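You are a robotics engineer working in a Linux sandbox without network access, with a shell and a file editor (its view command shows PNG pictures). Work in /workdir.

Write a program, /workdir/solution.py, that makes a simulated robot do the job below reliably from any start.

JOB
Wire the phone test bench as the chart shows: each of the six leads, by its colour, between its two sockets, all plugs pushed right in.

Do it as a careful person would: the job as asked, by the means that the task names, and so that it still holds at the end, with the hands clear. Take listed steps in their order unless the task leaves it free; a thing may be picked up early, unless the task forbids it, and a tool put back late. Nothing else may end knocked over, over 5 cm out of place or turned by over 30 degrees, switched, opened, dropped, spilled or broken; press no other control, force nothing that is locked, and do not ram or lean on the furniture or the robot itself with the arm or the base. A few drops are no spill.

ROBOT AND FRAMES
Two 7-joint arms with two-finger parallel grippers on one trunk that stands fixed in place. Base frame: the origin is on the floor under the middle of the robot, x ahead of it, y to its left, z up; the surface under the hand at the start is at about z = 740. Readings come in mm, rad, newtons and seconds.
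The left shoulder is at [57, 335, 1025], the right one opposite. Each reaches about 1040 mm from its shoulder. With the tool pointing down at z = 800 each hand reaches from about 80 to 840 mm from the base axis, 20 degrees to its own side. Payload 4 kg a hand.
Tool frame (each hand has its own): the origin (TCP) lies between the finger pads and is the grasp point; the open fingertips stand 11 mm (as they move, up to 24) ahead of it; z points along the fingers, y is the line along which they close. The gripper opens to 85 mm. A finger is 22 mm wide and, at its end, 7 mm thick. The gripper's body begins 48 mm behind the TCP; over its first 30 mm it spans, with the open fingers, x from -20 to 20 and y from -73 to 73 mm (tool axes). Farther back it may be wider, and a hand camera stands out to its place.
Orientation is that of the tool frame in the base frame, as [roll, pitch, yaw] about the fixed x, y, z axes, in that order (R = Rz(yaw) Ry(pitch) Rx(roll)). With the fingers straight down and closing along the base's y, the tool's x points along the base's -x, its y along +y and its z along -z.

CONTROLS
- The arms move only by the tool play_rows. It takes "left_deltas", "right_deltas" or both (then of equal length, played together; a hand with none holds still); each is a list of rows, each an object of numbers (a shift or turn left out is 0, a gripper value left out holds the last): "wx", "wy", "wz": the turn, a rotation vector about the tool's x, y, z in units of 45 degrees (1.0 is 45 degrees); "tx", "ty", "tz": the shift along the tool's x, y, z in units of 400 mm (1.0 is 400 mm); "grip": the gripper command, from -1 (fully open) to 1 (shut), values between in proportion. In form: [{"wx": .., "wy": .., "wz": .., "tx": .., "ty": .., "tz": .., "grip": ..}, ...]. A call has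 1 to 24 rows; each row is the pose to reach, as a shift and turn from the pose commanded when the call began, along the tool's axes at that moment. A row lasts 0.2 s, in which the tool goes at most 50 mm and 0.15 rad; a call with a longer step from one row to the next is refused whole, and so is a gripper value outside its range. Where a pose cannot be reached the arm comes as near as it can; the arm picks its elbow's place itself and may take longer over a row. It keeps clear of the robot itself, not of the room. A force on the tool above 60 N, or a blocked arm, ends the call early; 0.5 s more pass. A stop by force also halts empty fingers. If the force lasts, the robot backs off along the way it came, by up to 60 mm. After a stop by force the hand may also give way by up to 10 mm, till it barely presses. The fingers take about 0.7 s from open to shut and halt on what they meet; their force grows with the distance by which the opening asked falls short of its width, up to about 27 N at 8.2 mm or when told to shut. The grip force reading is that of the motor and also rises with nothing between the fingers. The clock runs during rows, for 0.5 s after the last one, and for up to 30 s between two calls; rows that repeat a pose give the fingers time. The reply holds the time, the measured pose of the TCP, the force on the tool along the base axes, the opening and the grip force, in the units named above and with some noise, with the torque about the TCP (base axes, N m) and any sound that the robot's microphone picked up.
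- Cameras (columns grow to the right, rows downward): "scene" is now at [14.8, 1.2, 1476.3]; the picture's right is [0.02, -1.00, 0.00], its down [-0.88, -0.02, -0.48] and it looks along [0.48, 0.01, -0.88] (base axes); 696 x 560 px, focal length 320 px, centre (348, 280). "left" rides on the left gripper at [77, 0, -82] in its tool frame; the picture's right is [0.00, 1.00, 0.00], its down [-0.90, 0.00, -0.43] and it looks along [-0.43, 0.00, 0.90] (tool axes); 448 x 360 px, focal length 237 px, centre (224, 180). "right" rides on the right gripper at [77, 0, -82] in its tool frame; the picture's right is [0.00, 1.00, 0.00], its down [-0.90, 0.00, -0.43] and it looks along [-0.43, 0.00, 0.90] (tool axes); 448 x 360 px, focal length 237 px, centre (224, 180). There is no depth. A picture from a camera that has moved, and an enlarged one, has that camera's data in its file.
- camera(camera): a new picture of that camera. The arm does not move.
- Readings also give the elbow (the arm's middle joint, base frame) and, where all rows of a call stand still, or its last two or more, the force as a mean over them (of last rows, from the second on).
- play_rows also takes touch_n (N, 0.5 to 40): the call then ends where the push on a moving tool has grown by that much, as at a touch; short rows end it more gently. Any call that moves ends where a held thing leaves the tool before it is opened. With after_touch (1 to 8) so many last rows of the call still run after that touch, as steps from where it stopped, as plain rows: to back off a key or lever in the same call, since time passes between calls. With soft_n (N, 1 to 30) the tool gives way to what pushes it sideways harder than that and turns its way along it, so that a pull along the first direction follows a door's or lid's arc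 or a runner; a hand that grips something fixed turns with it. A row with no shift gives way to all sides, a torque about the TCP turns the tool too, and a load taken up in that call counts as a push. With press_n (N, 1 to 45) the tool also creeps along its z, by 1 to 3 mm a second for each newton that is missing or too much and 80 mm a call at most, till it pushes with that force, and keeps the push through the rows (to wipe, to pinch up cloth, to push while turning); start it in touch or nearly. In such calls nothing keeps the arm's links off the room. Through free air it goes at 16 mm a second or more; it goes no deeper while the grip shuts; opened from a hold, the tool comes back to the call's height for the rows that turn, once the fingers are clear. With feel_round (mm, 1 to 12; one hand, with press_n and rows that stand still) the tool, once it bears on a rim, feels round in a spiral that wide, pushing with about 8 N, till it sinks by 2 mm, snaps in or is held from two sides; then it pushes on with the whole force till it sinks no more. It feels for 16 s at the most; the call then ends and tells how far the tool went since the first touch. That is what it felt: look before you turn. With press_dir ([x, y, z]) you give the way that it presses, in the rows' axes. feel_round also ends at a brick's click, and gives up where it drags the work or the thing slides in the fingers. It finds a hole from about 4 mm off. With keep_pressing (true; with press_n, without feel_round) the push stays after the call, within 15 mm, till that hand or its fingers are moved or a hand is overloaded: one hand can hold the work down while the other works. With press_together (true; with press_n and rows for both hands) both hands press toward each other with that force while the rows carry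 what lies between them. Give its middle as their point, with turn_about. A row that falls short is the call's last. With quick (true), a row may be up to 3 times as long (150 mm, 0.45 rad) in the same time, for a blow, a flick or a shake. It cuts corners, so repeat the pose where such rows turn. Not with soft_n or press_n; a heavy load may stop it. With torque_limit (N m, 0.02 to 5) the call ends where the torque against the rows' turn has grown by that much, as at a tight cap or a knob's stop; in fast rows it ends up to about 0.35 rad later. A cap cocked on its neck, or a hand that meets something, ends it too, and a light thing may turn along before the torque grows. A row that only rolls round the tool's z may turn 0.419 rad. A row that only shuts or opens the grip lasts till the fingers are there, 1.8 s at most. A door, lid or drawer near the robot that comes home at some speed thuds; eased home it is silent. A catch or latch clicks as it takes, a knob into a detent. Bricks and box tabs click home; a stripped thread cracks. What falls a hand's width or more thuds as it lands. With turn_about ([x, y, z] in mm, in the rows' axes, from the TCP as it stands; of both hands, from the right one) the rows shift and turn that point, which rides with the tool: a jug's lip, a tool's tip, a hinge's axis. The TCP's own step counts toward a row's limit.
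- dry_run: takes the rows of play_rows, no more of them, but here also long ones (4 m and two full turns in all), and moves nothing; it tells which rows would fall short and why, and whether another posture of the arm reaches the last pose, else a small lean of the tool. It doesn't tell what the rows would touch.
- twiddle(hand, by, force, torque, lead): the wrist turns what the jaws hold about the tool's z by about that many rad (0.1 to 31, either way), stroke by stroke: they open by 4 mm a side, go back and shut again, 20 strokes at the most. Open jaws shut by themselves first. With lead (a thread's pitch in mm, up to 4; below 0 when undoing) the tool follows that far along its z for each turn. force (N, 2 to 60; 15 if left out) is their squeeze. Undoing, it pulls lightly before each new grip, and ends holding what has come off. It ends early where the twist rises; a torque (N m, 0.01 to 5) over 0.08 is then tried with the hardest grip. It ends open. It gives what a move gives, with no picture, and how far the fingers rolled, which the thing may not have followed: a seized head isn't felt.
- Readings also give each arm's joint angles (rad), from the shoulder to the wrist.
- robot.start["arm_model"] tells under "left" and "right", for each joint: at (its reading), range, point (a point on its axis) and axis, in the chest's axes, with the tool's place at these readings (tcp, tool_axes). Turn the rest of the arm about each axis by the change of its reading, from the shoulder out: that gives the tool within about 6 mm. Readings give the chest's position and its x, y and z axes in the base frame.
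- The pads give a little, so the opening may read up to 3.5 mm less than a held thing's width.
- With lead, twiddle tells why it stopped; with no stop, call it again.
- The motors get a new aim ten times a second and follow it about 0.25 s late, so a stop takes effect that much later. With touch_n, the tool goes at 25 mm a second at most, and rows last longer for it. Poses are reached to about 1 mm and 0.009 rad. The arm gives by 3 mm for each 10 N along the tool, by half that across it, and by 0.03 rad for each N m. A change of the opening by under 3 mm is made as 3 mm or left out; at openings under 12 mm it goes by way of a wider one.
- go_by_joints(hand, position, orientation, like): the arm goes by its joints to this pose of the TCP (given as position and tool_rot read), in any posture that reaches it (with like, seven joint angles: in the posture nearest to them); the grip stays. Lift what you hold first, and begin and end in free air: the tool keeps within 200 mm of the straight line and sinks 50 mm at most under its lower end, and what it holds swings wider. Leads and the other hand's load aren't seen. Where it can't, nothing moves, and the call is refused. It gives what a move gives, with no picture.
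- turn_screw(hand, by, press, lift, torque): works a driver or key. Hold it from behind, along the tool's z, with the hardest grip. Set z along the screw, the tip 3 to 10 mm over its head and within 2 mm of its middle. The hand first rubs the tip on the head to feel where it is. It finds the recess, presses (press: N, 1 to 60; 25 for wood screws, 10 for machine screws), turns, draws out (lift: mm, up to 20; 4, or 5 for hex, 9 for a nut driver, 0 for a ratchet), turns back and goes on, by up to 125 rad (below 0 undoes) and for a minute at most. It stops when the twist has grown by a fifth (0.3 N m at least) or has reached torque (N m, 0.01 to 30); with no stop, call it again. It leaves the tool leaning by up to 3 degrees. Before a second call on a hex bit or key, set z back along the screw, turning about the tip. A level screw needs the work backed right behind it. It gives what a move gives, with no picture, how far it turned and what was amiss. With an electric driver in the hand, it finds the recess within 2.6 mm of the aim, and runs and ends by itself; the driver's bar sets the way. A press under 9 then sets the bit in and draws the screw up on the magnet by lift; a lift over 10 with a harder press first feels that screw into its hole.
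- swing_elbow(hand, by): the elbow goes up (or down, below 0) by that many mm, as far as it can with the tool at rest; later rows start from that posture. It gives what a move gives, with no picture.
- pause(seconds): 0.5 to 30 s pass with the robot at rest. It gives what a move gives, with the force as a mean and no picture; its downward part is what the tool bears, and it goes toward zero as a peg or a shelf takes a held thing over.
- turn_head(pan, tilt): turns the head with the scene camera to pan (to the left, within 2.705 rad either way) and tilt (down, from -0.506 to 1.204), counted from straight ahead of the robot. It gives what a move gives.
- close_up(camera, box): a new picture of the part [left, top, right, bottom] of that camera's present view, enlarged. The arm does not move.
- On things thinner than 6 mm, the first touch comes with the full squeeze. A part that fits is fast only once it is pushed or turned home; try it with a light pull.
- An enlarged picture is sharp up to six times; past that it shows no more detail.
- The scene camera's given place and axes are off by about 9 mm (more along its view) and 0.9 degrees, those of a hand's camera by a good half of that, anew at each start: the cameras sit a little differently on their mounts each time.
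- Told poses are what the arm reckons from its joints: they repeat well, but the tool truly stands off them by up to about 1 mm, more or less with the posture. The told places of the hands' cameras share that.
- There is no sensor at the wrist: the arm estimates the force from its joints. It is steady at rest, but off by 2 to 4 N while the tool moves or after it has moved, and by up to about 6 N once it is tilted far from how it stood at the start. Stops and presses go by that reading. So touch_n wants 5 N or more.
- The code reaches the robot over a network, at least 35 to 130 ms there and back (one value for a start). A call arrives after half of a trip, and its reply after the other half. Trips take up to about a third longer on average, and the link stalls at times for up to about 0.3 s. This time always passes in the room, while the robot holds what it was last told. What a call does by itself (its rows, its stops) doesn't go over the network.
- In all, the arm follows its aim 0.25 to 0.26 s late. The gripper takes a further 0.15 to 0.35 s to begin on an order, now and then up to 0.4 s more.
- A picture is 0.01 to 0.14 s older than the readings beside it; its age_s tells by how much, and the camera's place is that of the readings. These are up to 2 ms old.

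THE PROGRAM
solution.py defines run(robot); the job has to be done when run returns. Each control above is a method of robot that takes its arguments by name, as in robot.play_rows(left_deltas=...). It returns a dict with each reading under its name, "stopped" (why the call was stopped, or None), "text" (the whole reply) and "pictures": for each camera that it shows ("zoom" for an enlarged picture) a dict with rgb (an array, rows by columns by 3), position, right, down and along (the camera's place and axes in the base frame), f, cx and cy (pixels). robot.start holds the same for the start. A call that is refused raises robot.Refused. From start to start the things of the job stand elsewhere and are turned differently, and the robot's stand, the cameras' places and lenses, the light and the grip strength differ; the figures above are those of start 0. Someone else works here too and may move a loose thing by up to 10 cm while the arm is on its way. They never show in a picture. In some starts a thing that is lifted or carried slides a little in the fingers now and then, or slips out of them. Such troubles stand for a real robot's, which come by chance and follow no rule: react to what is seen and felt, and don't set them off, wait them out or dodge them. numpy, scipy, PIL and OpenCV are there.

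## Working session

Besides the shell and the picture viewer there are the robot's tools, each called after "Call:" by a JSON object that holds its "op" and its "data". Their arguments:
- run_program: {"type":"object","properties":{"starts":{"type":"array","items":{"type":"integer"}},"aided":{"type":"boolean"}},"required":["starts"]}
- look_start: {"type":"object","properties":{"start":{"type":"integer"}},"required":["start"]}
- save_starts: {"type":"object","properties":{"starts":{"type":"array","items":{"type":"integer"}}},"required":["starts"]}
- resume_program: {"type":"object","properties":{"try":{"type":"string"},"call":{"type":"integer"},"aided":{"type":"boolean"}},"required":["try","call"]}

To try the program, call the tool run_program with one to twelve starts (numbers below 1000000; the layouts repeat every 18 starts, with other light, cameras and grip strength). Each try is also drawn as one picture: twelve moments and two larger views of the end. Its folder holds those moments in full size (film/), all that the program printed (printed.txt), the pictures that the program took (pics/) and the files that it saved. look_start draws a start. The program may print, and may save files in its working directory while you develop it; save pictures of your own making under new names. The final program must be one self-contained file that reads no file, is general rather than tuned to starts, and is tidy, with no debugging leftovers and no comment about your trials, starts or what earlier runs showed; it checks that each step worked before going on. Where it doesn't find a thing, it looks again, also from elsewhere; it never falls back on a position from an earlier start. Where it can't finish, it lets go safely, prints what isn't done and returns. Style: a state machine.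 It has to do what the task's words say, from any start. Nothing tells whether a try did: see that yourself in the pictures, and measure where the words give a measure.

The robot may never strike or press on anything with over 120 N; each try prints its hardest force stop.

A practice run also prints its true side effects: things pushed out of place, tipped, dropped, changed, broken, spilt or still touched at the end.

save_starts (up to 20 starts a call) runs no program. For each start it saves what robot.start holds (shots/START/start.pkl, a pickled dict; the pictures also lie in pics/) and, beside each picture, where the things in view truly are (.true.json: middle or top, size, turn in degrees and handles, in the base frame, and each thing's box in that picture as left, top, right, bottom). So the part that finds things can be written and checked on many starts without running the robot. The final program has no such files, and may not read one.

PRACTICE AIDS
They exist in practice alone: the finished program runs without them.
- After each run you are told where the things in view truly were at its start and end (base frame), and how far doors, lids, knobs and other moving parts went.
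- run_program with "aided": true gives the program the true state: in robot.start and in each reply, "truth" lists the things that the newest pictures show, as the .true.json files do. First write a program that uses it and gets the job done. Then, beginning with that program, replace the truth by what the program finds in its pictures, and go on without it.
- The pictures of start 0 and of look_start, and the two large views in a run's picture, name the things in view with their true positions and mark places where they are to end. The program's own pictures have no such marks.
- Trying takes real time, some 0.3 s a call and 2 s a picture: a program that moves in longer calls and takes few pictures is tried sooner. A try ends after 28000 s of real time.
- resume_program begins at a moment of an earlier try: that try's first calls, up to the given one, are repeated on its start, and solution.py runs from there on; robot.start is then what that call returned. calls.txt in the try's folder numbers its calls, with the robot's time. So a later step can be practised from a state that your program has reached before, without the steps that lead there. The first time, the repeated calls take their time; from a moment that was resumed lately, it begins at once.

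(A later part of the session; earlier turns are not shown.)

View /tmp/a.png

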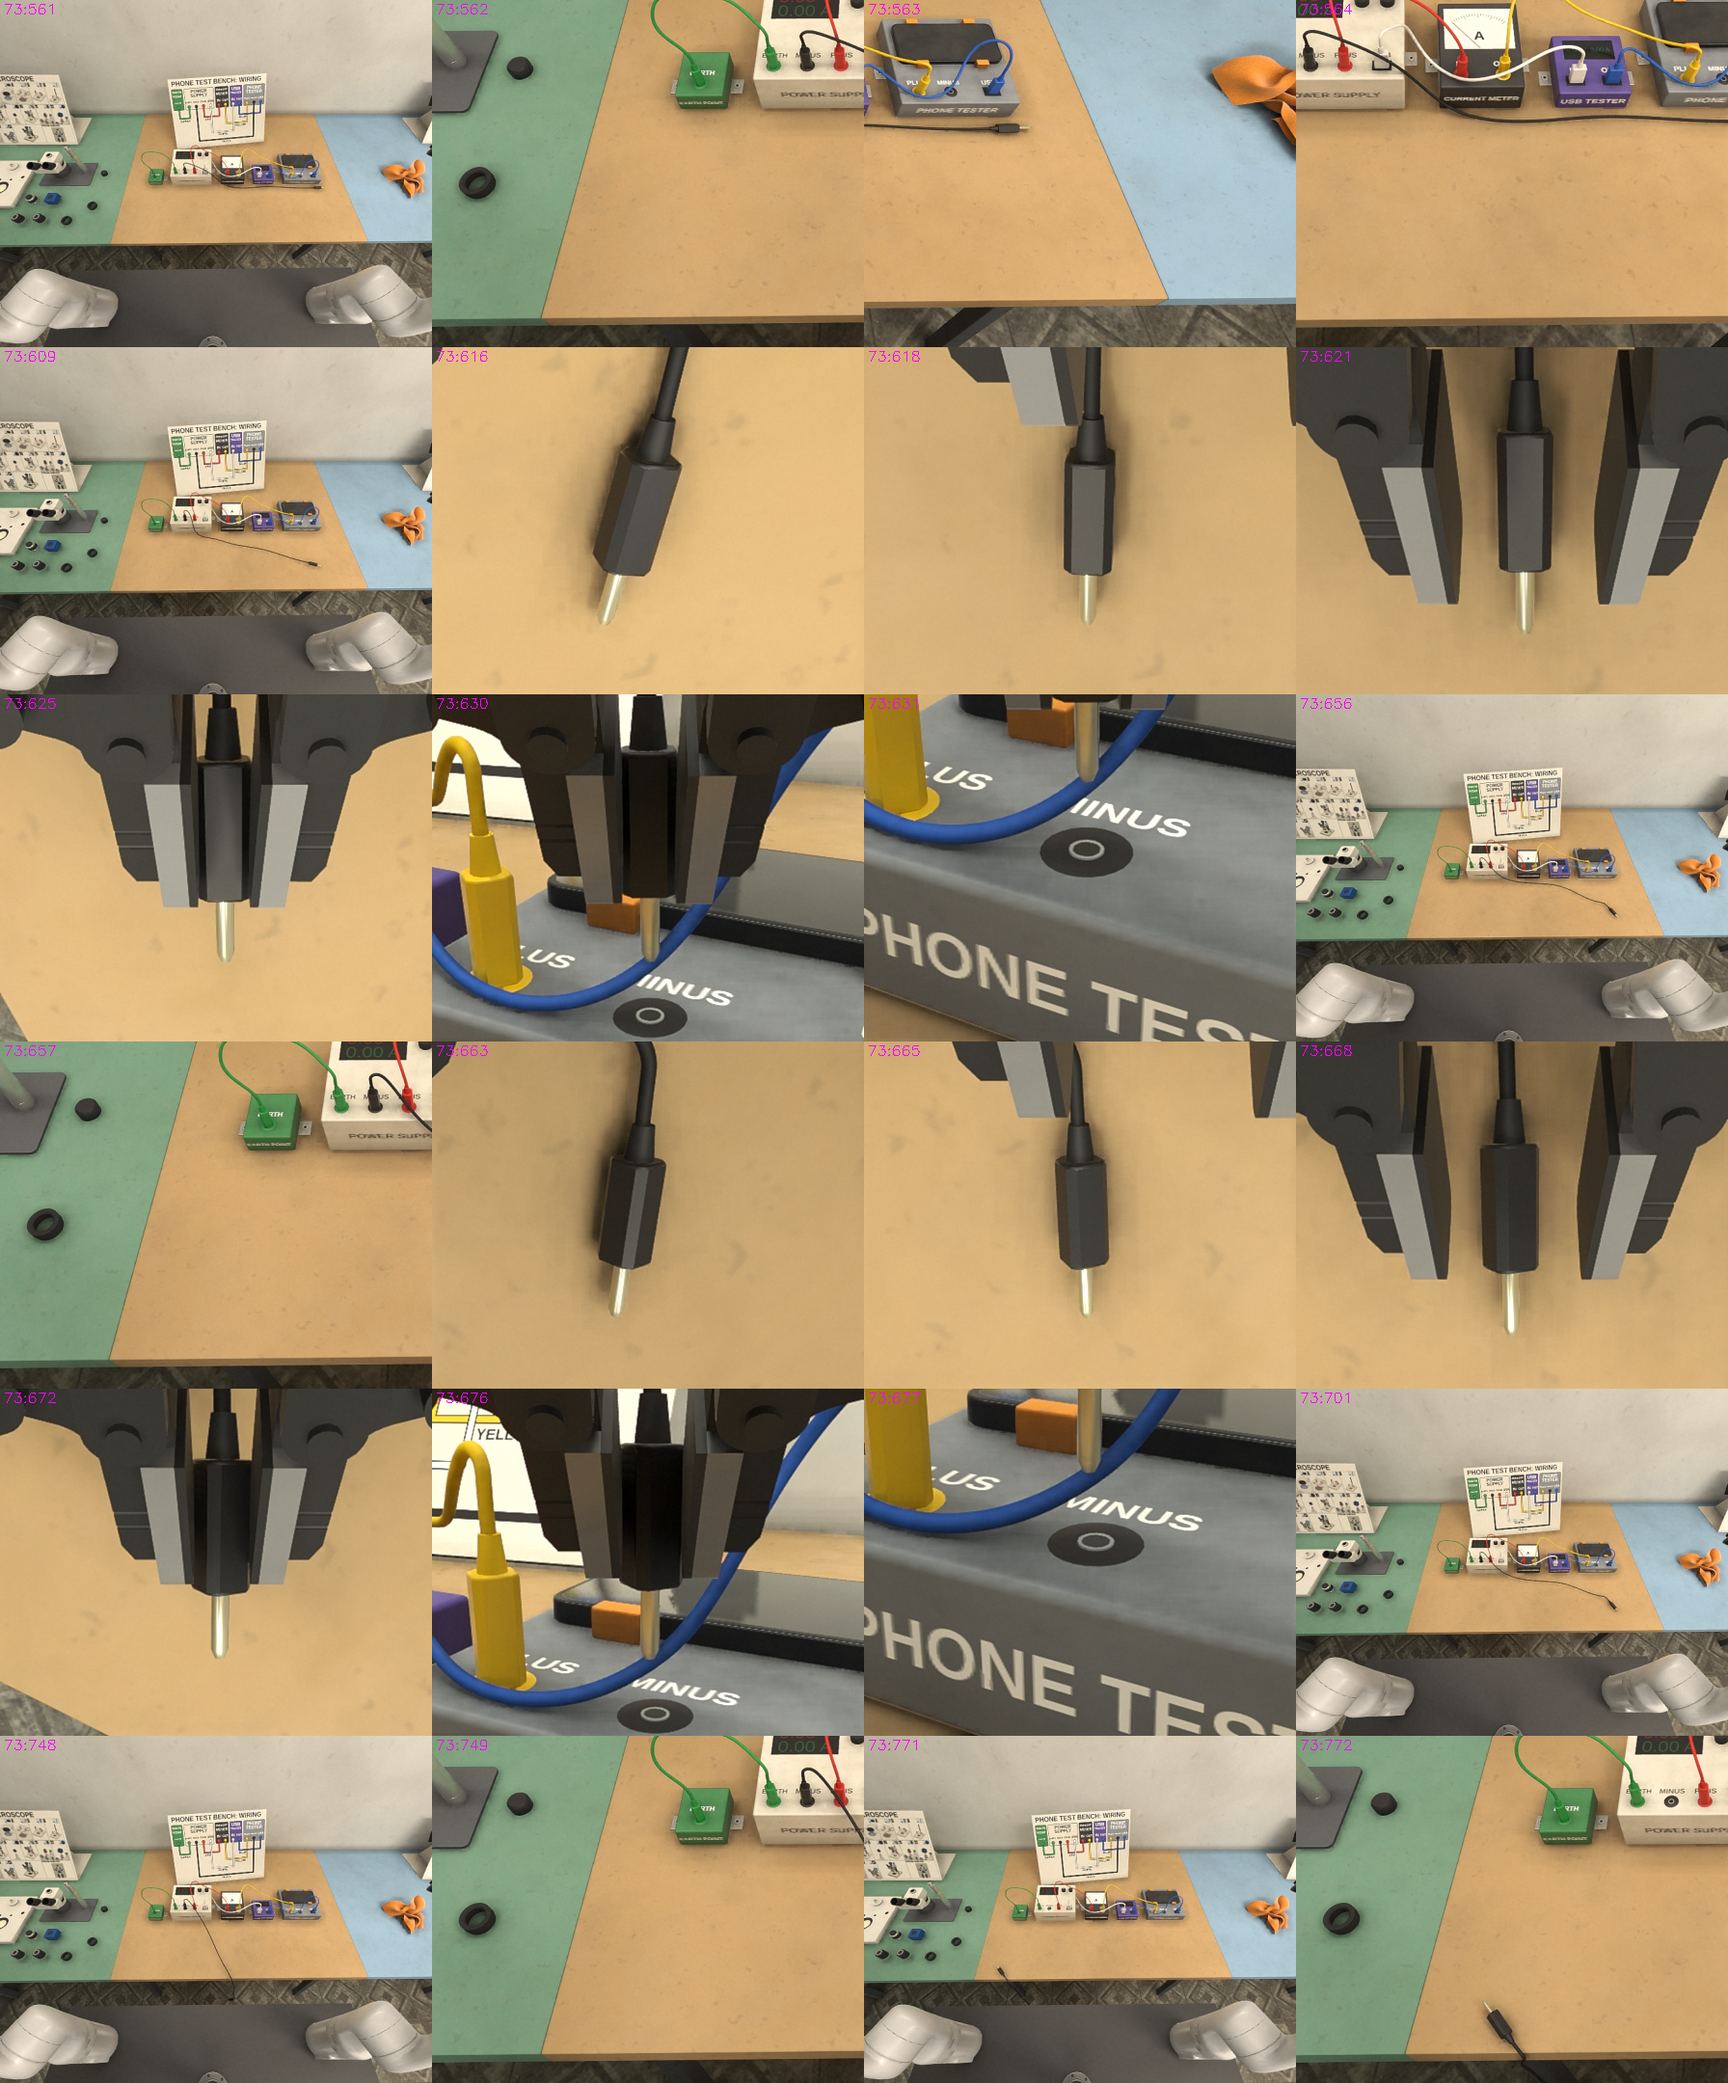

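```bash
cd /workdir/dev; wc -l src/*; cat src/60_job.py
```

```text
  216 src/10_base.py
  312 src/20_arm.py
  183 src/30_bench.py
  173 src/40_plugs.py
  151 src/45_table.py
  174 src/50_plan.py
  391 src/55_hand.py
  277 src/60_job.py
 1877 total


# ---------------------------------------------------------------------- the job

# Leads that lie close to the instruments come first, while no plugs stand in the hand's way.
RANKS = {"red": 0.0, "yellow": 0.2, "white": 0.4, "blue": 0.6, "green": 0.8, "black": 3.0}
LAST = "earth point"   # begun here, the short earth lead leaves its other plug close to the supply
PATIENCE = 20   # how many setbacks and false starts a lead is given
HEAD_POSES = ((0.0, 0.95), (0.15, 0.8), (-0.15, 1.1))


class Job:
    """The state machine: each state does its step and returns the next state."""

    def __init__(self, robot):
        self.robot, self.room, self.cameras = robot, Room(), Cameras(robot)
        self.arms = [Arm(robot, name, self.room, self.cameras) for name in ("left", "right")]
        self.arms[0].other, self.arms[1].other = self.arms[1], self.arms[0]
        self.bench = self.table = self.planner = None
        self.plugged = {}            # socket: the Handling that put its plug in
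        self.tries = Counter()       # socket: how often in a row a plug has been brought to it
        self.doubts = Counter()      # socket: how often in a row its plug has not looked home
        self.felt_home = set()       # sockets whose plugs were doubted, and pushed again
        self.plugs = {}              # colour: the lead's loose plugs, as last seen
        self.covered = {}            # colour: how many other leads lie across that one
        self.colour = self.handling = None
        self.setbacks = Counter()
        self.false_starts = Counter()   # how often a first plug had to come out of a socket again
        self.awkward = []            # where plugs lay that gave trouble

    def run(self, state):
        while state:
            try:
                state = state()
            except Exception as trouble:   # a failed step, a refused call or a picture that makes no sense
                print(trouble)
                if not isinstance(trouble, Trouble): note(_tb.format_exc())  #DBG
                note('TROUBLE', trouble, len(self.robot.log))  #DBG
                self.setbacks[self.colour] += 1
                state = self.recover if self.setbacks[self.colour] < PATIENCE + 3 else None
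        self.finish()

    def sockets_of(self, colour, plugged):
        return [name for name in CHART[colour].sockets if (name in self.plugged) == plugged]

    def park(self):
        for arm in self.arms:
            arm.park()

    # ---- finding things and deciding

    def survey(self):
        """Find the bench, and calibrate the three cameras on its sockets."""
        self.park()
        pan, tilt = HEAD_POSES[self.setbacks[None] % len(HEAD_POSES)]
        self.robot.turn_head(pan=pan, tilt=tilt)
        self.bench = Bench(self.cameras)
        self.bench.survey_from_head()
        self.room.furnish(self.bench.origin, self.plugged)
        for arm in self.arms:
            self.bench.survey_from_hand(arm)
            arm.park()
        note('bench', self.bench.origin, self.bench.misfit)  #DBG
        self.table = Table(self.cameras, self.bench)
        self.planner = Planner(self.arms, self.room, self.bench, self.table)
        return self.inspect

    def inspect(self):
        """See how the leads lie now, and choose the next one: a begun one, or else one that lies on top."""
        self.park()
        self.handling = None
        self.room.furnish(self.bench.origin, self.plugged)
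        waiting = [colour for colour, lead in CHART.items() if self.sockets_of(colour, False)
                   and self.setbacks[colour] + sum(self.false_starts[name] for name in lead.sockets) < PATIENCE]
        if not waiting:
            return self.verify
        self.table.look()
        self.plugs = {colour: self.table.loose_plugs(colour, self.plugged) for colour in waiting}
        note('plugs', {c: [(p.pose.p - self.bench.origin).round().tolist() + [round(heading_of(p.pose.R[:, 0])), round(p.score, 2)] for p in P] for c, P in self.plugs.items() if self.sockets_of(c, True)})  #DBG
        cords = {colour: self.table.trace(colour, [plug.pose.at(-2, 0, 0) for plug in plugs])
                 for colour, plugs in self.plugs.items() if len(plugs) == 2}
        self.covered = {colour: sum(self.table.lies_on(other, colour, cords) for other in set(cords) - {colour})
                        if colour in cords else 0 for colour in waiting}
        self.colour = min(waiting, key=lambda colour: RANKS[colour] + 4 * self.covered[colour]
                          + 1.5 * self.setbacks[colour] - 14 * len(self.sockets_of(colour, True)))
        return self.choose if self.plugs[self.colour] else self.search

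    def search(self):
        """Look for the lead's plugs with the hands' cameras, one half of the table each."""
        for arm in self.arms:
            eye, axes = self.bench.origin + (-150, 220 * arm.side, 420), turn(Y, 5) @ DOWN @ arm.mount.R
            views = [Pose(eye, turn(Z, yaw) @ axes) @ arm.mount.inverse() for yaw in (0, 30, -30)]
            if not self.plugs[self.colour] and any(arm.reach(view) for view in views):
                self.table.look(arm.name)
                self.plugs[self.colour] = self.table.loose_plugs(self.colour, self.plugged)
                note('  search', arm.name, [(p.pose.p - self.bench.origin).round().tolist() + [round(heading_of(p.pose.R[:, 0])), round(p.score, 2)] for p in self.plugs[self.colour]], len(self.robot.log))  #DBG
                arm.park()
        self.table.look()
        return self.choose

    def choose(self):
        """Choose a plug and its socket.  Where no plug can be taken, the lead has to be moved."""
        plugs, sockets = self.plugs[self.colour], self.sockets_of(self.colour, False)
        best, least = None, np.inf
        for plug, socket in product(plugs, sockets):
            troubles = sum(np.linalg.norm(plug.pose.p - place) < 25 for place in self.awkward)
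            transfer = self.planner.best(plug, socket) if troubles < 2 and plug.kind == SOCKETS[socket].kind else None
            if transfer:
                crossed = any((other.pose.p[1] - plug.pose.p[1]) * (SOCKETS[name].y - SOCKETS[socket].y) < 0
                              for other in plugs for name in sockets)
                cost = transfer.cost + 3 * crossed + 2 * (troubles + self.false_starts[socket] + (socket == LAST))
                if cost < least:
                    best, least = transfer, cost
        if best is None:
            self.awkward.clear()
            return self.tug if len(sockets) == 2 else self.unplug
        note('==', best.plug.colour, best.socket, best.arm.name, best.lean, round(best.cost, 1), best.plug.pose.p - self.bench.origin, round(heading_of(best.plug.pose.R[:, 0])), 'floor', round(self.table.floor_beside(best.plug) - self.bench.origin[2], 1), 'call', len(self.robot.log), self.robot.clock)  #DBG
        self.handling = Handling(best, self.planner)
        self.plugs[self.colour] = [plug for plug in plugs if plug is not best.plug]
        return self.pick

    # ---- one plug

    def pick(self):
        """Measure the plug from close by and grip it, from another posture if that is needed."""
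        handling = self.handling
        handling.arm.travel(handling.transfer.posture)
        handling.measure()
        transfer = self.planner.best(handling.plug, handling.socket, handling.arm)
        if transfer is None:
            handling.arm.park()
            transfer = self.planner.best(handling.plug, handling.socket)
            note('  replanned', transfer and (transfer.arm.name, transfer.lean, transfer.cost))  #DBG
            if transfer is None:
                self.awkward.append(handling.plug.pose.p)
                raise Trouble(f"the {self.colour} plug lies awkwardly")
            handling = self.handling = Handling(transfer, self.planner)
            handling.arm.travel(transfer.posture)
        handling.grip(transfer)
        return self.carry

    def carry(self):
        """Bring the plug to its socket.  A first plug must leave the other one free, and where it can be taken."""
        handling = self.handling
        other = OTHER_END[handling.socket]
        handy = other in self.plugged or not self.covered[self.colour] and any(
            self.planner.stays_handy(free, other, handling.cord_starts()) for free in self.plugs[self.colour])
        handling.carry()
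        return self.insert if handy else self.lay_out

    def lay_out(self):
        socket = self.handling.socket
        side = sum(plug.pose.p[1] - self.bench.place(socket)[1] for plug in self.plugs[self.colour])
        self.handling.lay_out(self.planner.laying_spots(socket, side))
        return self.insert

    def insert(self):
        """Plug in.  A cord close by the socket is stepped over or pushed aside, by turns."""
        handling = self.handling
        self.tries[handling.socket] += 1
        clutter = self.table.clutter(self.colour, Pose(handling.seat.p, np.eye(3)), (-20, 8), 10)
        may_trap_cord = handling.plug.kind == "banana" and clutter > 20
        note('  crowd', round(clutter), self.tries[handling.socket])  #DBG
        if may_trap_cord == self.tries[handling.socket] % 2:
            handling.step_over()
        handling.line_up()
        handling.feel_rim()
        handling.find_hole()
        handling.push_home()
        if handling.height > 2 and self.tries[handling.socket] < 4:
            raise Trouble(f"something is caught under the plug in {handling.socket}")
        del self.tries[handling.socket]
        self.felt_home.clear()
        self.awkward.clear()
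        return self.release

    def release(self):
        self.plugged[self.handling.socket] = self.handling
        del self.doubts[self.handling.socket]
        self.handling.let_go()
        return self.inspect

    # ---- putting things right

    def tug(self):
        """Pinch the cord of a lead whose plugs cannot be taken, and draw it to the open table."""
        self.setbacks[self.colour] += 1
        for pose in self.planner.pinches(self.colour, self.plugs[self.colour])[:16]:
            arm = self.arms[int(pose.p[1] < 0)]
            arm.other.park()
            behind = pose.p[0] - self.bench.origin[0]
            goal = pose + X * (-170 - behind if behind > -120 else 60)
            stations = [pose, pose + 30 * Z, goal + 30 * Z, goal + 3 * Z]
            if arm.reach(pose + 150 * Z) and arm.can_follow([pose + 80 * Z] + stations, 4 + OPENING):
                note('== tug', self.colour, arm.name, pose.p - self.bench.origin, round(heading_of(pose.R[:, 0])), 'call', len(self.robot.log), self.robot.clock)  #DBG
                arm.move(pose + 15 * Z, stride=15, gap=4 + OPENING, rest=2)
                arm.play(arm.rows_through([pose], 3, 0.1) + [pose], touch_n=7)
                arm.set_gap(0)
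                note('  pinched', arm.gap)  #DBG
                if arm.gap < 0.8:
                    raise Trouble(f"the fingers missed the {self.colour} cord")
                arm.move(*stations[1:], stride=8, touch_n=SNAG)
                arm.set_gap(4 + OPENING)
                arm.withdraw()
                return self.inspect
        raise Trouble(f"the {self.colour} lead cannot be taken anywhere")

    def take_again(self, socket):
        self.colour, self.handling = COLOUR_OF[socket], self.plugged[socket]
        self.handling.regrip()
        del self.plugged[socket]
        self.room.furnish(self.bench.origin, self.plugged)
        self.handling.check_hold()

    def unplug(self):
        """Take a lead's first plug out again to lay out the other one; every third time, begin the lead anew."""
        note('== unplug', self.colour, 'call', len(self.robot.log), self.robot.clock)  #DBG
        socket = self.sockets_of(self.colour, True)[0]
        self.take_again(socket)
        self.handling.pull_out()
        self.false_starts[socket] += 1
        return self.lay_out if self.false_starts[socket] % 3 else self.recover

    def verify(self):
        """Look at every plug once more.  One that does not look home is gripped and pushed again."""
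        whole = self.cameras.whole("scene")
        for socket, handling in list(self.plugged.items()):
            if socket in self.felt_home or self.doubts[socket] == 3:
                continue
            picture = self.cameras.enlarge("scene", whole, cube_round(self.bench.place(socket) + 15 * Z, 30))
            gap = handling.gap_seen(Sight(picture, COLOUR_OF[socket], self.cameras.gain["scene"]))
            if gap is None:
                del self.plugged[socket]
                return self.inspect
            if gap > 2.5:
                note('== doubt', socket, 'call', len(self.robot.log), self.robot.clock)  #DBG
                self.doubts[socket] += 1
                self.take_again(socket)
                handling.push(19)
                if handling.height > 2:
                    handling.push_home()
                self.felt_home.add(socket)
                return self.release
            del self.doubts[socket]
        return None

    def recover(self):
        """Put down what is held, open the fingers and get the hands out from among the cords."""
        handling = self.handling
        if handling and handling.let_go_at is None:
            self.awkward.append(handling.plug.pose.p)
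            handling.put_back()
        self.handling = None
        for arm in self.arms:
            if not arm.parked:
                arm.set_gap(max(arm.gap, 26))
                arm.withdraw()
        return self.inspect if self.planner else self.survey

    def finish(self):
        """Leave the hands open and clear, and say what is not done."""
        for arm in self.arms:
            try:
                if not arm.parked:
                    arm.set_gap(30)
                    arm.withdraw()
                    arm.park()
            except (Trouble, self.robot.Refused) as trouble:
                print(trouble)
        undone = [f"{COLOUR_OF[name]} lead in {name}" for name in SOCKETS
                  if name not in self.plugged or self.doubts[name]]
        print("Not done: " + "; ".join(undone) if undone else "All twelve plugs are in.")


def run(robot):
    job = Job(robot)
    job.run(job.survey)
```

```bash
cd /workdir/dev; cat src/55_hand.py
```

```text
# -------------------------------------------------------------- handling one plug

SNAG = 14.0   # a carried lead that pulls this hard (N) has caught on something

# Where to feel for a hole: along the camera's view, which is less sure, and across it.
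POKES = ([(along, 0.0) for along in (0, -1.5, 1.5, -3.0, 3.0)]
         + list(product((-0.8, 0.8, -2.3, 2.3), (0.9, -0.9))) + [(-4.5, 0.0), (4.5, 0.0)])
# How far past the rim the hand aims in a poke, and how deep the tip then sinks into a hole.
POKE_TESTS = {"banana": ((4.0, 0.35), (6.5, 2.5)),
              "usb_a": ((4.0, 0.35), (7.5, 1.9)),
              "usb_c": ((6.5, 0.7), (10.0, 2.0))}


class Handling:
    """One arm's work on one plug, from looking at it to letting go of it."""

    def __init__(self, transfer, planner):
        self.transfer, self.planner = transfer, planner
        self.table, self.bench = planner.table, planner.bench
        self.arm, self.plug, self.socket = transfer.arm, transfer.plug, transfer.socket
        self.shape = SHAPES[self.plug.kind]
        self.width = upright_frame(self.plug)[1]
        self.held = None       # the plug's pose in the tool's frame
        self.roll = 0.0        # how far it is rolled within that pose (degrees)
        self.misjudged = 0.0   # how much farther out it has been felt than seen
        self.seat = None       # its pose once it is home
        self.unloaded = None   # the force reading just before it meets the socket
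        self.way_back = []     # the stations by which it was brought from the table
        self.let_go_at = None  # the tool's pose when it let go of the plug in its socket

    # ---- looking

    def sight(self, points, margin):
        """A close-up of the points from the hand, ready for fitting, and the tool's pose in it."""
        picture, tool = self.arm.look(np.vstack([cube_round(point, margin) for point in points]))
        return Sight(picture, self.plug.colour, self.arm.cameras.gain[self.arm.name]), tool

    def viewpoints(self):
        """Two poses near the hand from which its camera sees the plug from either side."""
        arm, ahead = self.arm, unit(self.plug.pose.R[:, 0] * (1, 1, 0))
        left = np.cross(Z, ahead)
        past_fingers = np.tan(np.radians(self.transfer.lean - 32))
        share, rise, side = np.array(list(product((1, 0.5, 0), (0, 40), range(-100, 101, 20)))).T
        back = share * (38 + (HOVER + rise) * past_fingers)
        p = arm.aim.p + np.column_stack([side, back, rise]) @ np.array([left, -ahead, Z])
        R = np.broadcast_to(arm.aim.R, (len(p), 3, 3))
        q, miss = arm.chain.solve(np.tile(arm.joints, (len(p), 1)), p, R, 6)
        free = (miss < 0.01) & (arm.chain.margin(q) > 0.03) & (arm.room.hand_clearance(p, R, 30.0) > 8)
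        free &= arm.body_clearance(q) > 0
        costs = np.where(free, 0, 1e3) + 100 * (1 - share) + rise / 2 + np.abs(side) / 4
        costs += np.maximum(p[:, 0] - self.bench.origin[0] + 60, 0) / 2
        pairs = costs[:, None] + costs + 2 * np.abs(np.abs(side[:, None] - side) - 120)
        if pairs.min() >= 1e3:
            raise Trouble("there is no room to look at the plug")
        return [Pose(p[i], R[i]) for i in np.unravel_index(pairs.argmin(), pairs.shape)]

    def measure(self):
        """From over the plug, find its exact pose from two sides."""
        arm, rough = self.arm, self.plug
        hover, middle, pictures = arm.aim, rough.pose.at(-12, 0, 0), []
        for view in self.viewpoints():
            arm.move(view, gap=self.width + OPENING, rest=2)
            pictures.append(arm.look(cube_round(middle + 5 * Z, (32, 32, 8)))[0])
        arm.move(hover)
        self.balance(pictures)
        sights = [Sight(picture, rough.colour, arm.cameras.gain[arm.name]) for picture in pictures]
        pose = self.match(sights, rough.pose)
        if is_reversed(sights, rough.kind, pose):
            pose = self.match(sights, rough.pose @ Pose(-self.shape.length * X, turn(Z, 180)))
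            note('  flipped')  #DBG
        pose, score = fit_plug(sights, rough.kind, pose, (3, 3, 3, 8, 8, 8), (1.2, 0.8, 0.6, 0.6))
        level = Pose(np.r_[pose.p[:2], rough.pose.p[2]], axes_from(pose.R[:, 0] * (1, 1, 0), pose.R[:, 2]))
        flat, flat_score = fit_plug(sights, rough.kind, level, (3, 3, 1, 8, 0.2, 8), (2, 1.2, 0.8, 0.6, 0.6))
        note('  fine', pose.p - self.bench.origin, pose.R[2], round(score, 2), 'moved', pose.p - rough.pose.p, 'flat', flat.p[2] - self.bench.origin[2], round(flat_score, 2))  #DBG
        if flat_score > score - 0.04:
            pose, score = flat, flat_score
        if score < 0.42:
            raise Trouble(f"the {rough.colour} plug is not where it was seen")
        self.plug = rough._replace(pose=pose, score=score)
        self.width = upright_frame(self.plug)[1]

    def match(self, sights, lying):
        """The plug's best fit among poses that look alike from the head: flat, or propped up on a cord."""
        kind, middle, fits = self.plug.kind, lying.at(-12, 0, 0), []
        rise = (self.table.eye - middle) / (self.table.eye - middle)[2]
        for height, pitch in ((0, 0), (5, 15), (12, 5), (14, 35), (26, 20), (40, 45)):
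            for roll in (0, 45) if kind == "banana" else (0, 45, -45, 90):
                guess = Pose(middle + height * rise, lying.R @ turn(Y, pitch) @ turn(X, roll))
                pose, score = fit_plug(sights, kind, guess @ Pose(12 * X, np.eye(3)),
                                       (8, 8, 8, 15, 15, 15), (7, 5, 3.5, 2.5, 1.5, 1))
                under_table = self.bench.origin[2] - pose.at(plug_parts(kind)[0])[:, 2].min()
                fits.append((score - 0.1 * max(under_table - 1, 0) - 0.04 * bool(roll), pose))
            if height and max(score for score, _ in fits) > 0.8:
                break
        return max(fits, key=lambda fit: fit[0])[1]

    def balance(self, pictures):
        """Take the hand camera's colour balance from the table top in its pictures."""
        grid = level_grid(self.bench.origin + (TABLE_EDGE + 10, -450, 0), (220, 900), 5.0)
        colours = np.concatenate([picture.sample(grid)[picture.shows(grid)] for picture in pictures])
        colours = colours[colours[:, 0] > 1.2 * colours[:, 2] + 10]
        if len(colours) > 30:
            self.arm.cameras.gain[self.arm.name] = TABLE_PAINT / np.median(colours, axis=0)

    # ---- taking and carrying

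    def grip(self, transfer):
        """Come down on the plug and shut the fingers on it."""
        arm, grasp = self.arm, transfer.grasp
        self.transfer, self.seat = transfer, transfer.seat
        arm.move(grasp + Z * HOVER, grasp + Z * 16, stride=20, gap=self.width + OPENING, rest=2)
        sight = self.sight([self.plug.pose.at(-12, 0, 0)], 24)[0]
        level = upright_frame(self.plug)[0]
        roll = heading_of((level.R.T @ self.plug.pose.R)[1:, 1])
        pose, score = fit_plug([sight], self.plug.kind, level, (3, 3, 0.5, 3, 1, 4), (3, 2, 1, 0.6), roll)
        shift = (pose.at(-12, 0, 0) - level.at(-12, 0, 0)) * (1, 1, 0)
        if score < 0.35:
            raise Trouble("the plug has moved")
        grasp = grasp + shift
        stop = arm.play(arm.rows_through([grasp + Z * 8, grasp], 3, 0.05) + [grasp], touch_n=7)
        if stop and arm.pose.p[2] > grasp.p[2] + 4.5:
            raise Trouble("something is in the fingers' way")
        self.shut()
        pose = arm.pose.inverse() @ pose
        self.held = Pose(pose.p * (1, 0, 1), axes_from(pose.R[:, 0] * (1, 0, 1), X))
        self.roll = 90 * (self.width != self.shape.width) + 45 * (self.plug.kind == "banana" and arm.gap > 12)
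        self.way_back = [grasp + 2 * Z]
        note('  grip', transfer.lean, round(transfer.cost, 1), arm.gap, shift, round(score, 2), stop, self.held.p)  #DBG

    def shut(self):
        self.arm.set_gap(0)
        if not -2.0 < self.arm.gap - self.width < (2.8 if self.plug.kind == "banana" else 1.4):
            raise Trouble(f"the fingers stand {self.arm.gap} mm apart on a plug of {self.width} mm")

    @property
    def holding(self):
        return bool(self.way_back) and self.let_go_at is None and self.arm.gap > self.width - 3

    def check_hold(self):
        """See where the plug sits in the fingers now; sideways only while its tip is in view."""
        arm, kind, pin = self.arm, self.plug.kind, self.shape.pin
        if not self.holding:
            raise Trouble(f"the {self.plug.colour} plug slipped out of the fingers")
        sight, tool = self.sight((arm.pose @ self.held).at([(pin + 4, 0, 0), (-self.shape.length, 0, 0)]), 9)
        along, sideways = self.held.R[:, 0], self.held.R[:, 1]
        tip_in_view = np.linalg.norm((tool @ self.held).p - self.seat.p) > pin + 5
        old = self.held  #DBG
        if tip_in_view:
            centred = Pose(self.held.p * (1, 0, 1), self.held.R)
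            arm.middles.append(side_seen(sight, kind, tool @ centred))
            self.held = centred + np.median(arm.middles) * sideways
        self.held += slide_seen(sight, kind, tool @ (self.held - self.misjudged * along), self.roll) * along
        if tip_in_view:
            self.held += 0.8 * tip_seen(sight, kind, tool @ self.held, self.roll) * sideways
        note('  hold', rel(old, self.held)[:3], round(arm.middles[-1], 1), arm.gap, arm.force)  #DBG

    def carry(self):
        """Lift the plug and bring it upright in front of its socket."""
        lifted, middle, front = self.transfer.carry
        self.arm.move(lifted, stride=12, rest=2, touch_n=SNAG)
        self.way_back.append(lifted)
        self.check_hold()
        for station in (middle, front):
            self.arm.move(station, stride=12, swing=0.08, rest=0, touch_n=SNAG)
            self.way_back.append(station)

    def cord_starts(self):
        """The way that the held end of the cord takes from the table to the socket."""
        path = [self.transfer.grasp]
        for station in self.transfer.carry + [self.tool_for(self.shape.pin + 14)]:
            path += path[-1].steps_to(station, 6, None)
        return [(pose @ self.held).at(CORD_START) for pose in path]

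    def lay_out(self, spots):
        """Let the lead hang over one of the spots, lower its free plug onto the table, and draw the cord straight."""
        arm, front = self.arm, self.transfer.carry[-1]
        for spot in spots:
            for lean, yaw in product((0, 20, 40, 60), (0, 35, -35, 70, -70)):
                axes = turn(Z, yaw) @ front.R @ turn(Y, -lean)
                top = Pose(spot + (CHART[self.plug.colour].length + 45) * Z - axes @ self.held.at(CORD_START), axes)
                landing = top.steps_to(front, 4, None)[0]
                landing.p[2] = min(landing.p[2], top.p[2] - 110)
                if arm.can_follow(arm.rows_through([top, landing, front], 40, 0.2), self.width):
                    note('  lay', spot - self.bench.origin, lean, yaw, len(arm.robot.log))  #DBG
                    arm.move(top, stride=12, rest=10, touch_n=SNAG)
                    arm.move(landing, front, stride=10, rest=0)
                    return
        raise Trouble(f"there is no room to lay out the {self.plug.colour} lead")

    def put_back(self):
        """Return the plug to the table by the way it came, and set it down by touch."""
        while len(self.way_back) > 1 and self.holding:
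            self.arm.move(self.way_back.pop(), stride=8, swing=0.08, rest=0)
        if self.holding:
            self.arm.play(self.arm.rows_through([self.way_back.pop()], 5, 0.08), touch_n=7)

    # ---- plugging in

    def tool_for(self, height):
        """The tool's pose that holds the plug this high over its seat."""
        return (self.seat + height * Z) @ self.held.inverse()

    @property
    def height(self):
        return (self.arm.pose @ self.held).p[2] - self.seat.p[2]

    def step_over(self):
        """Come to the socket from above, so as not to sweep another lead's cord onto it."""
        stations = [self.arm.aim + 35 * Z, self.tool_for(65)]
        if self.arm.can_follow(self.arm.rows_through(stations + [self.tool_for(30)], 20, 0.1), self.width):
            self.arm.move(*stations, stride=8, rest=0, touch_n=SNAG)

    def line_up(self):
        """Hold the plug over its socket, high enough to see into it, and find both in the camera."""
        arm, pin = self.arm, self.shape.pin
        camera_height = (self.tool_for(0) @ arm.mount).p[2] - self.seat.p[2]
        arm.move(self.tool_for(max(pin + 14, 48 - camera_height)), stride=8, rest=2, touch_n=SNAG)
        self.way_back[4:] = [arm.aim]
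        self.unloaded, arm.snapped = arm.force, False
        self.check_hold()
        picture = arm.look(cube_round(self.seat.p, 20))[0]
        reach, step = 7, 0.2
        response = socket_response(picture, self.seat.p, self.plug.kind, reach, step)
        seen = self.seat.p + np.r_[np.array(np.unravel_index(response.argmax(), response.shape)) * step - reach, 0]
        ray, towards = seen - picture.pose.p, self.seat.R[:, 2]
        seen = seen + ray * ((self.seat.p - seen) @ towards) / (ray @ towards)
        note('  socket', (seen - self.seat.p) @ self.seat.R, round(response.max(), 2))  #DBG
        if response.max() > 0.45:
            self.seat = Pose(seen, self.seat.R)

    def feel_rim(self):
        """Touch the socket beside its hole, to learn at which height the tip meets it."""
        height = self.touch_beside(4)
        if height < -1.2:   # the tip may have slid into the hole
            height = max(height, self.touch_beside(-4))
        note('  rim', round(height, 2), self.arm.force)  #DBG
        if height < -8:
            raise Trouble(f"the {self.plug.colour} plug does not meet its socket")
        self.held += height * self.held.R[:, 0]
        self.misjudged += height

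    def touch_beside(self, side):
        """How much higher than expected the tip comes to bear, this far to the side of the hole."""
        arm, pin, aside = self.arm, self.shape.pin, side * self.seat.R[:, 1]
        arm.move(self.tool_for(pin + 8) + aside, stride=6, rest=0)
        for depth in (-1, 1.5, 3.5, 5.5, 7.5, 9.5):
            arm.press(self.tool_for(pin - depth) + aside)
            if self.height > pin - depth + 2.4:
                break
        height = self.height - pin
        arm.move(self.tool_for(pin + max(height, 0) + 2.5) + aside, stride=3, rest=0)
        return height

    def find_hole(self):
        """Poke lightly about the socket's middle till the tip sinks in.

        A tip that is found well off its expected place belongs to a plug that
        sits askew in the fingers; the hand then turns to set it upright.
        """
        arm, pin = self.arm, self.shape.pin
        middle = self.seat
        for along, across in POKES:
            self.seat = Pose(middle.at(0, across, along - 0.04 * pin), middle.R)
            arm.move(self.tool_for(pin + 2.5), stride=4)
            light, firm = POKE_TESTS[self.plug.kind]
            if self.poke(*light):
                self.seat = Pose(np.r_[(arm.pose @ self.held).p[:2], middle.p[2]], middle.R)
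                if self.poke(*firm) or self.plug.kind != "banana" and self.twist(*firm):
                    self.seat = Pose(np.r_[(arm.pose @ self.held).p[:2], middle.p[2]], middle.R)
                    off = (self.seat.p - middle.p) @ middle.R[:, 2]
                    note('  found', along, across, round(off, 1))  #DBG
                    self.tilt(np.degrees((off - np.clip(off, -1.3, 1.3)) / (pin + 18)))
                    return
            arm.move(self.tool_for(pin + 2.5), stride=3, rest=0)
        raise Trouble(f"the {self.plug.colour} plug does not enter {self.socket}")

    def poke(self, depth, sunk):
        """Aim the tip this far past the rim; whether it then sinks by enough."""
        self.arm.press(self.tool_for(self.shape.pin - depth))
        note('  poke', depth, round(self.shape.pin - self.height, 2), self.arm.force)  #DBG
        return self.shape.pin - self.height >= sunk

    def twist(self, depth, sunk):
        """Poke with the plug turned to either side, in case it sits rolled in the fingers."""
        straight = self.held
        for degrees in (9, -9):
            self.held = straight @ Pose(np.zeros(3), turn(X, degrees))
            note('  twist', degrees)  #DBG
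            if self.poke(depth, sunk):
                self.held = straight @ Pose(np.zeros(3), turn(X, degrees / 2))
                return True
        self.held = straight
        return False

    def tilt(self, degrees):
        """Turn the hand about the plug's tip, under a light push."""
        if abs(degrees) > 1 and not self.arm.snapped:
            height, tip = self.height, Pose(self.shape.pin * X, np.eye(3))
            self.held = self.held @ tip @ Pose(np.zeros(3), turn(Y, degrees)) @ tip.inverse()
            self.arm.press(self.tool_for(height - 3))
            note('  tilt', round(degrees, 1), round(height, 1), round(self.height, 1), self.arm.force - self.unloaded)  #DBG

    def push(self, limit):
        """Push straight down, giving way sideways, till the plug snaps home or the force reaches the limit."""
        arm, give = self.arm, np.zeros(3)
        for height in np.arange(min(self.height - 4, 1), -26, -1.5):
            pose = self.tool_for(height) + give
            arm.play(arm.rows_through([pose], 2, 0.1) + [pose])
            force = arm.force - self.unloaded
            note('  push', round(height, 1), (self.seat.inverse() @ arm.pose @ self.held).p, force, arm.snapped)  #DBG
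            astray = np.linalg.norm((arm.pose @ self.held).p[:2] - self.seat.p[:2]) > 3.5
            if force[2] > (14 if arm.snapped else limit - 3 * (self.height > 6.2)) or self.height < -2 or astray:
                break
            give += 0.2 * (force - np.clip(force, -2.5, 2.5)) * (1, 1, 0)
        arm.move(self.tool_for(self.height), stride=3)

    def wiggle(self, degrees, depth):
        """Rock and twist a jammed plug about the socket's mouth, aiming this far past where it sticks."""
        arm, straight = self.arm, self.held
        twist = 18 if self.plug.kind == "banana" else 4
        for axis, angle in ((Y, -degrees), (X, twist), (Y, degrees), (X, -twist)):
            for share in (1, 0):
                height, mouth = self.height, Pose(self.height * X, np.eye(3))
                self.held = straight @ mouth @ Pose(np.zeros(3), turn(axis, share * angle)) @ mouth.inverse()
                if not arm.snapped and height > -2 and arm.can_follow([self.tool_for(height + 3)], self.width):
                    arm.press(self.tool_for(height - depth))
                    note('  wiggle', 'XYZ'[int(axis[1])], share * angle, round(self.height, 1), arm.force - self.unloaded, arm.snapped)  #DBG

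    def push_home(self):
        """Push till the snap is heard; a plug that jams is wiggled, and pushed a little harder."""
        self.push(19)
        for degrees, depth, limit in ((4, 9.5, 21), (7, 10.5, 24), (4, 13, 30)):
            if self.arm.snapped:
                return
            self.check_hold()
            fingertips = self.tool_for(0).at([(x, 0, FINGER_END) for x in (-FINGER_HALF, FINGER_HALF)])
            if fingertips[:, 2].min() < self.seat.p[2] - 0.5:
                raise Trouble(f"the {self.plug.colour} plug has slid back between the fingers")
            self.wiggle(degrees, depth)
            self.push(limit)
        if not self.arm.snapped:
            raise Trouble(f"the {self.plug.colour} plug does not snap into {self.socket}")

    def gap_seen(self, sight):
        """How high over its seat the plug is seen: infinite if it is not found, None if the socket is bare."""
        home, kind = Pose(self.bench.place(self.socket), self.seat.R), self.plug.kind
        fits = [fit_plug([sight], kind, home + gap * Z, (2, 0.3, 0.3, 5, 0.5, 0.5), (2, 1.2, 0.8, 0.8), self.roll)
                for gap in (0, 3, 6)]
        pose, score = fits[np.argmax([score + 0.05 * (i == 0) for i, (_, score) in enumerate(fits)])]
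        bare = socket_response(sight.picture, home.p, kind, 1.2, 0.2).max()
        note('  seated', self.socket, round(pose.p[2] - home.p[2], 1), round(score, 2), round(bare, 2), [(round(float(p.p[2] - home.p[2]), 1), round(s, 2)) for p, s in fits])  #DBG
        if score > 0.35 * bare:
            return pose.p[2] - home.p[2]
        return None if bare > 0.7 else np.inf

    def way_out(self):
        """The stations by which the open fingers leave the standing plug."""
        return [self.let_go_at - 25 * unit(self.let_go_at.R[:, 2] * (1, 1, 0)) + 5 * Z, self.transfer.carry[-1]]

    def let_go(self):
        """Open the fingers and draw the hand back from the socket, out from among the cords."""
        arm = self.arm
        self.seat = Pose(np.r_[(arm.pose @ self.held).p[:2], self.seat.p[2]], self.seat.R)
        as_gripped = self.transfer.grasp.inverse() @ upright_frame(self.plug)[0]
        self.held = as_gripped + (self.held.p - as_gripped.p) * Y
        self.let_go_at = self.tool_for(0)
        arm.set_gap(self.width + 12)
        arm.play(arm.rows_through(self.way_out(), 8, 0.1), touch_n=9)
        arm.withdraw()

    # ---- taking a standing plug again

    def regrip(self):
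        """Go back to the plug by the way the hand left it, and shut the fingers on it."""
        arm, stations = self.arm, self.way_out()[::-1] + [self.let_go_at]
        starts = [stations[0] + shift for shift in (-90 * stations[0].R[:, 2], (-50, 0, 70), (-30, 0, 120))]
        if not any(arm.reach(start, *stations) for start in starts):
            raise Trouble(f"the {arm.name} arm cannot get back to {self.socket}")
        arm.set_gap(self.width + 12)
        arm.move(*stations, stride=8, rest=2, touch_n=9)
        self.unloaded, arm.snapped = arm.force, False
        arm.set_gap(0)
        self.let_go_at = None
        note('  regrip', arm.gap)  #DBG

    def pull_out(self):
        self.arm.move(self.way_back[-1], stride=2.5, rest=2)
        self.check_hold()
        self.arm.move(self.transfer.carry[-1], stride=8, rest=0, touch_n=SNAG)
```

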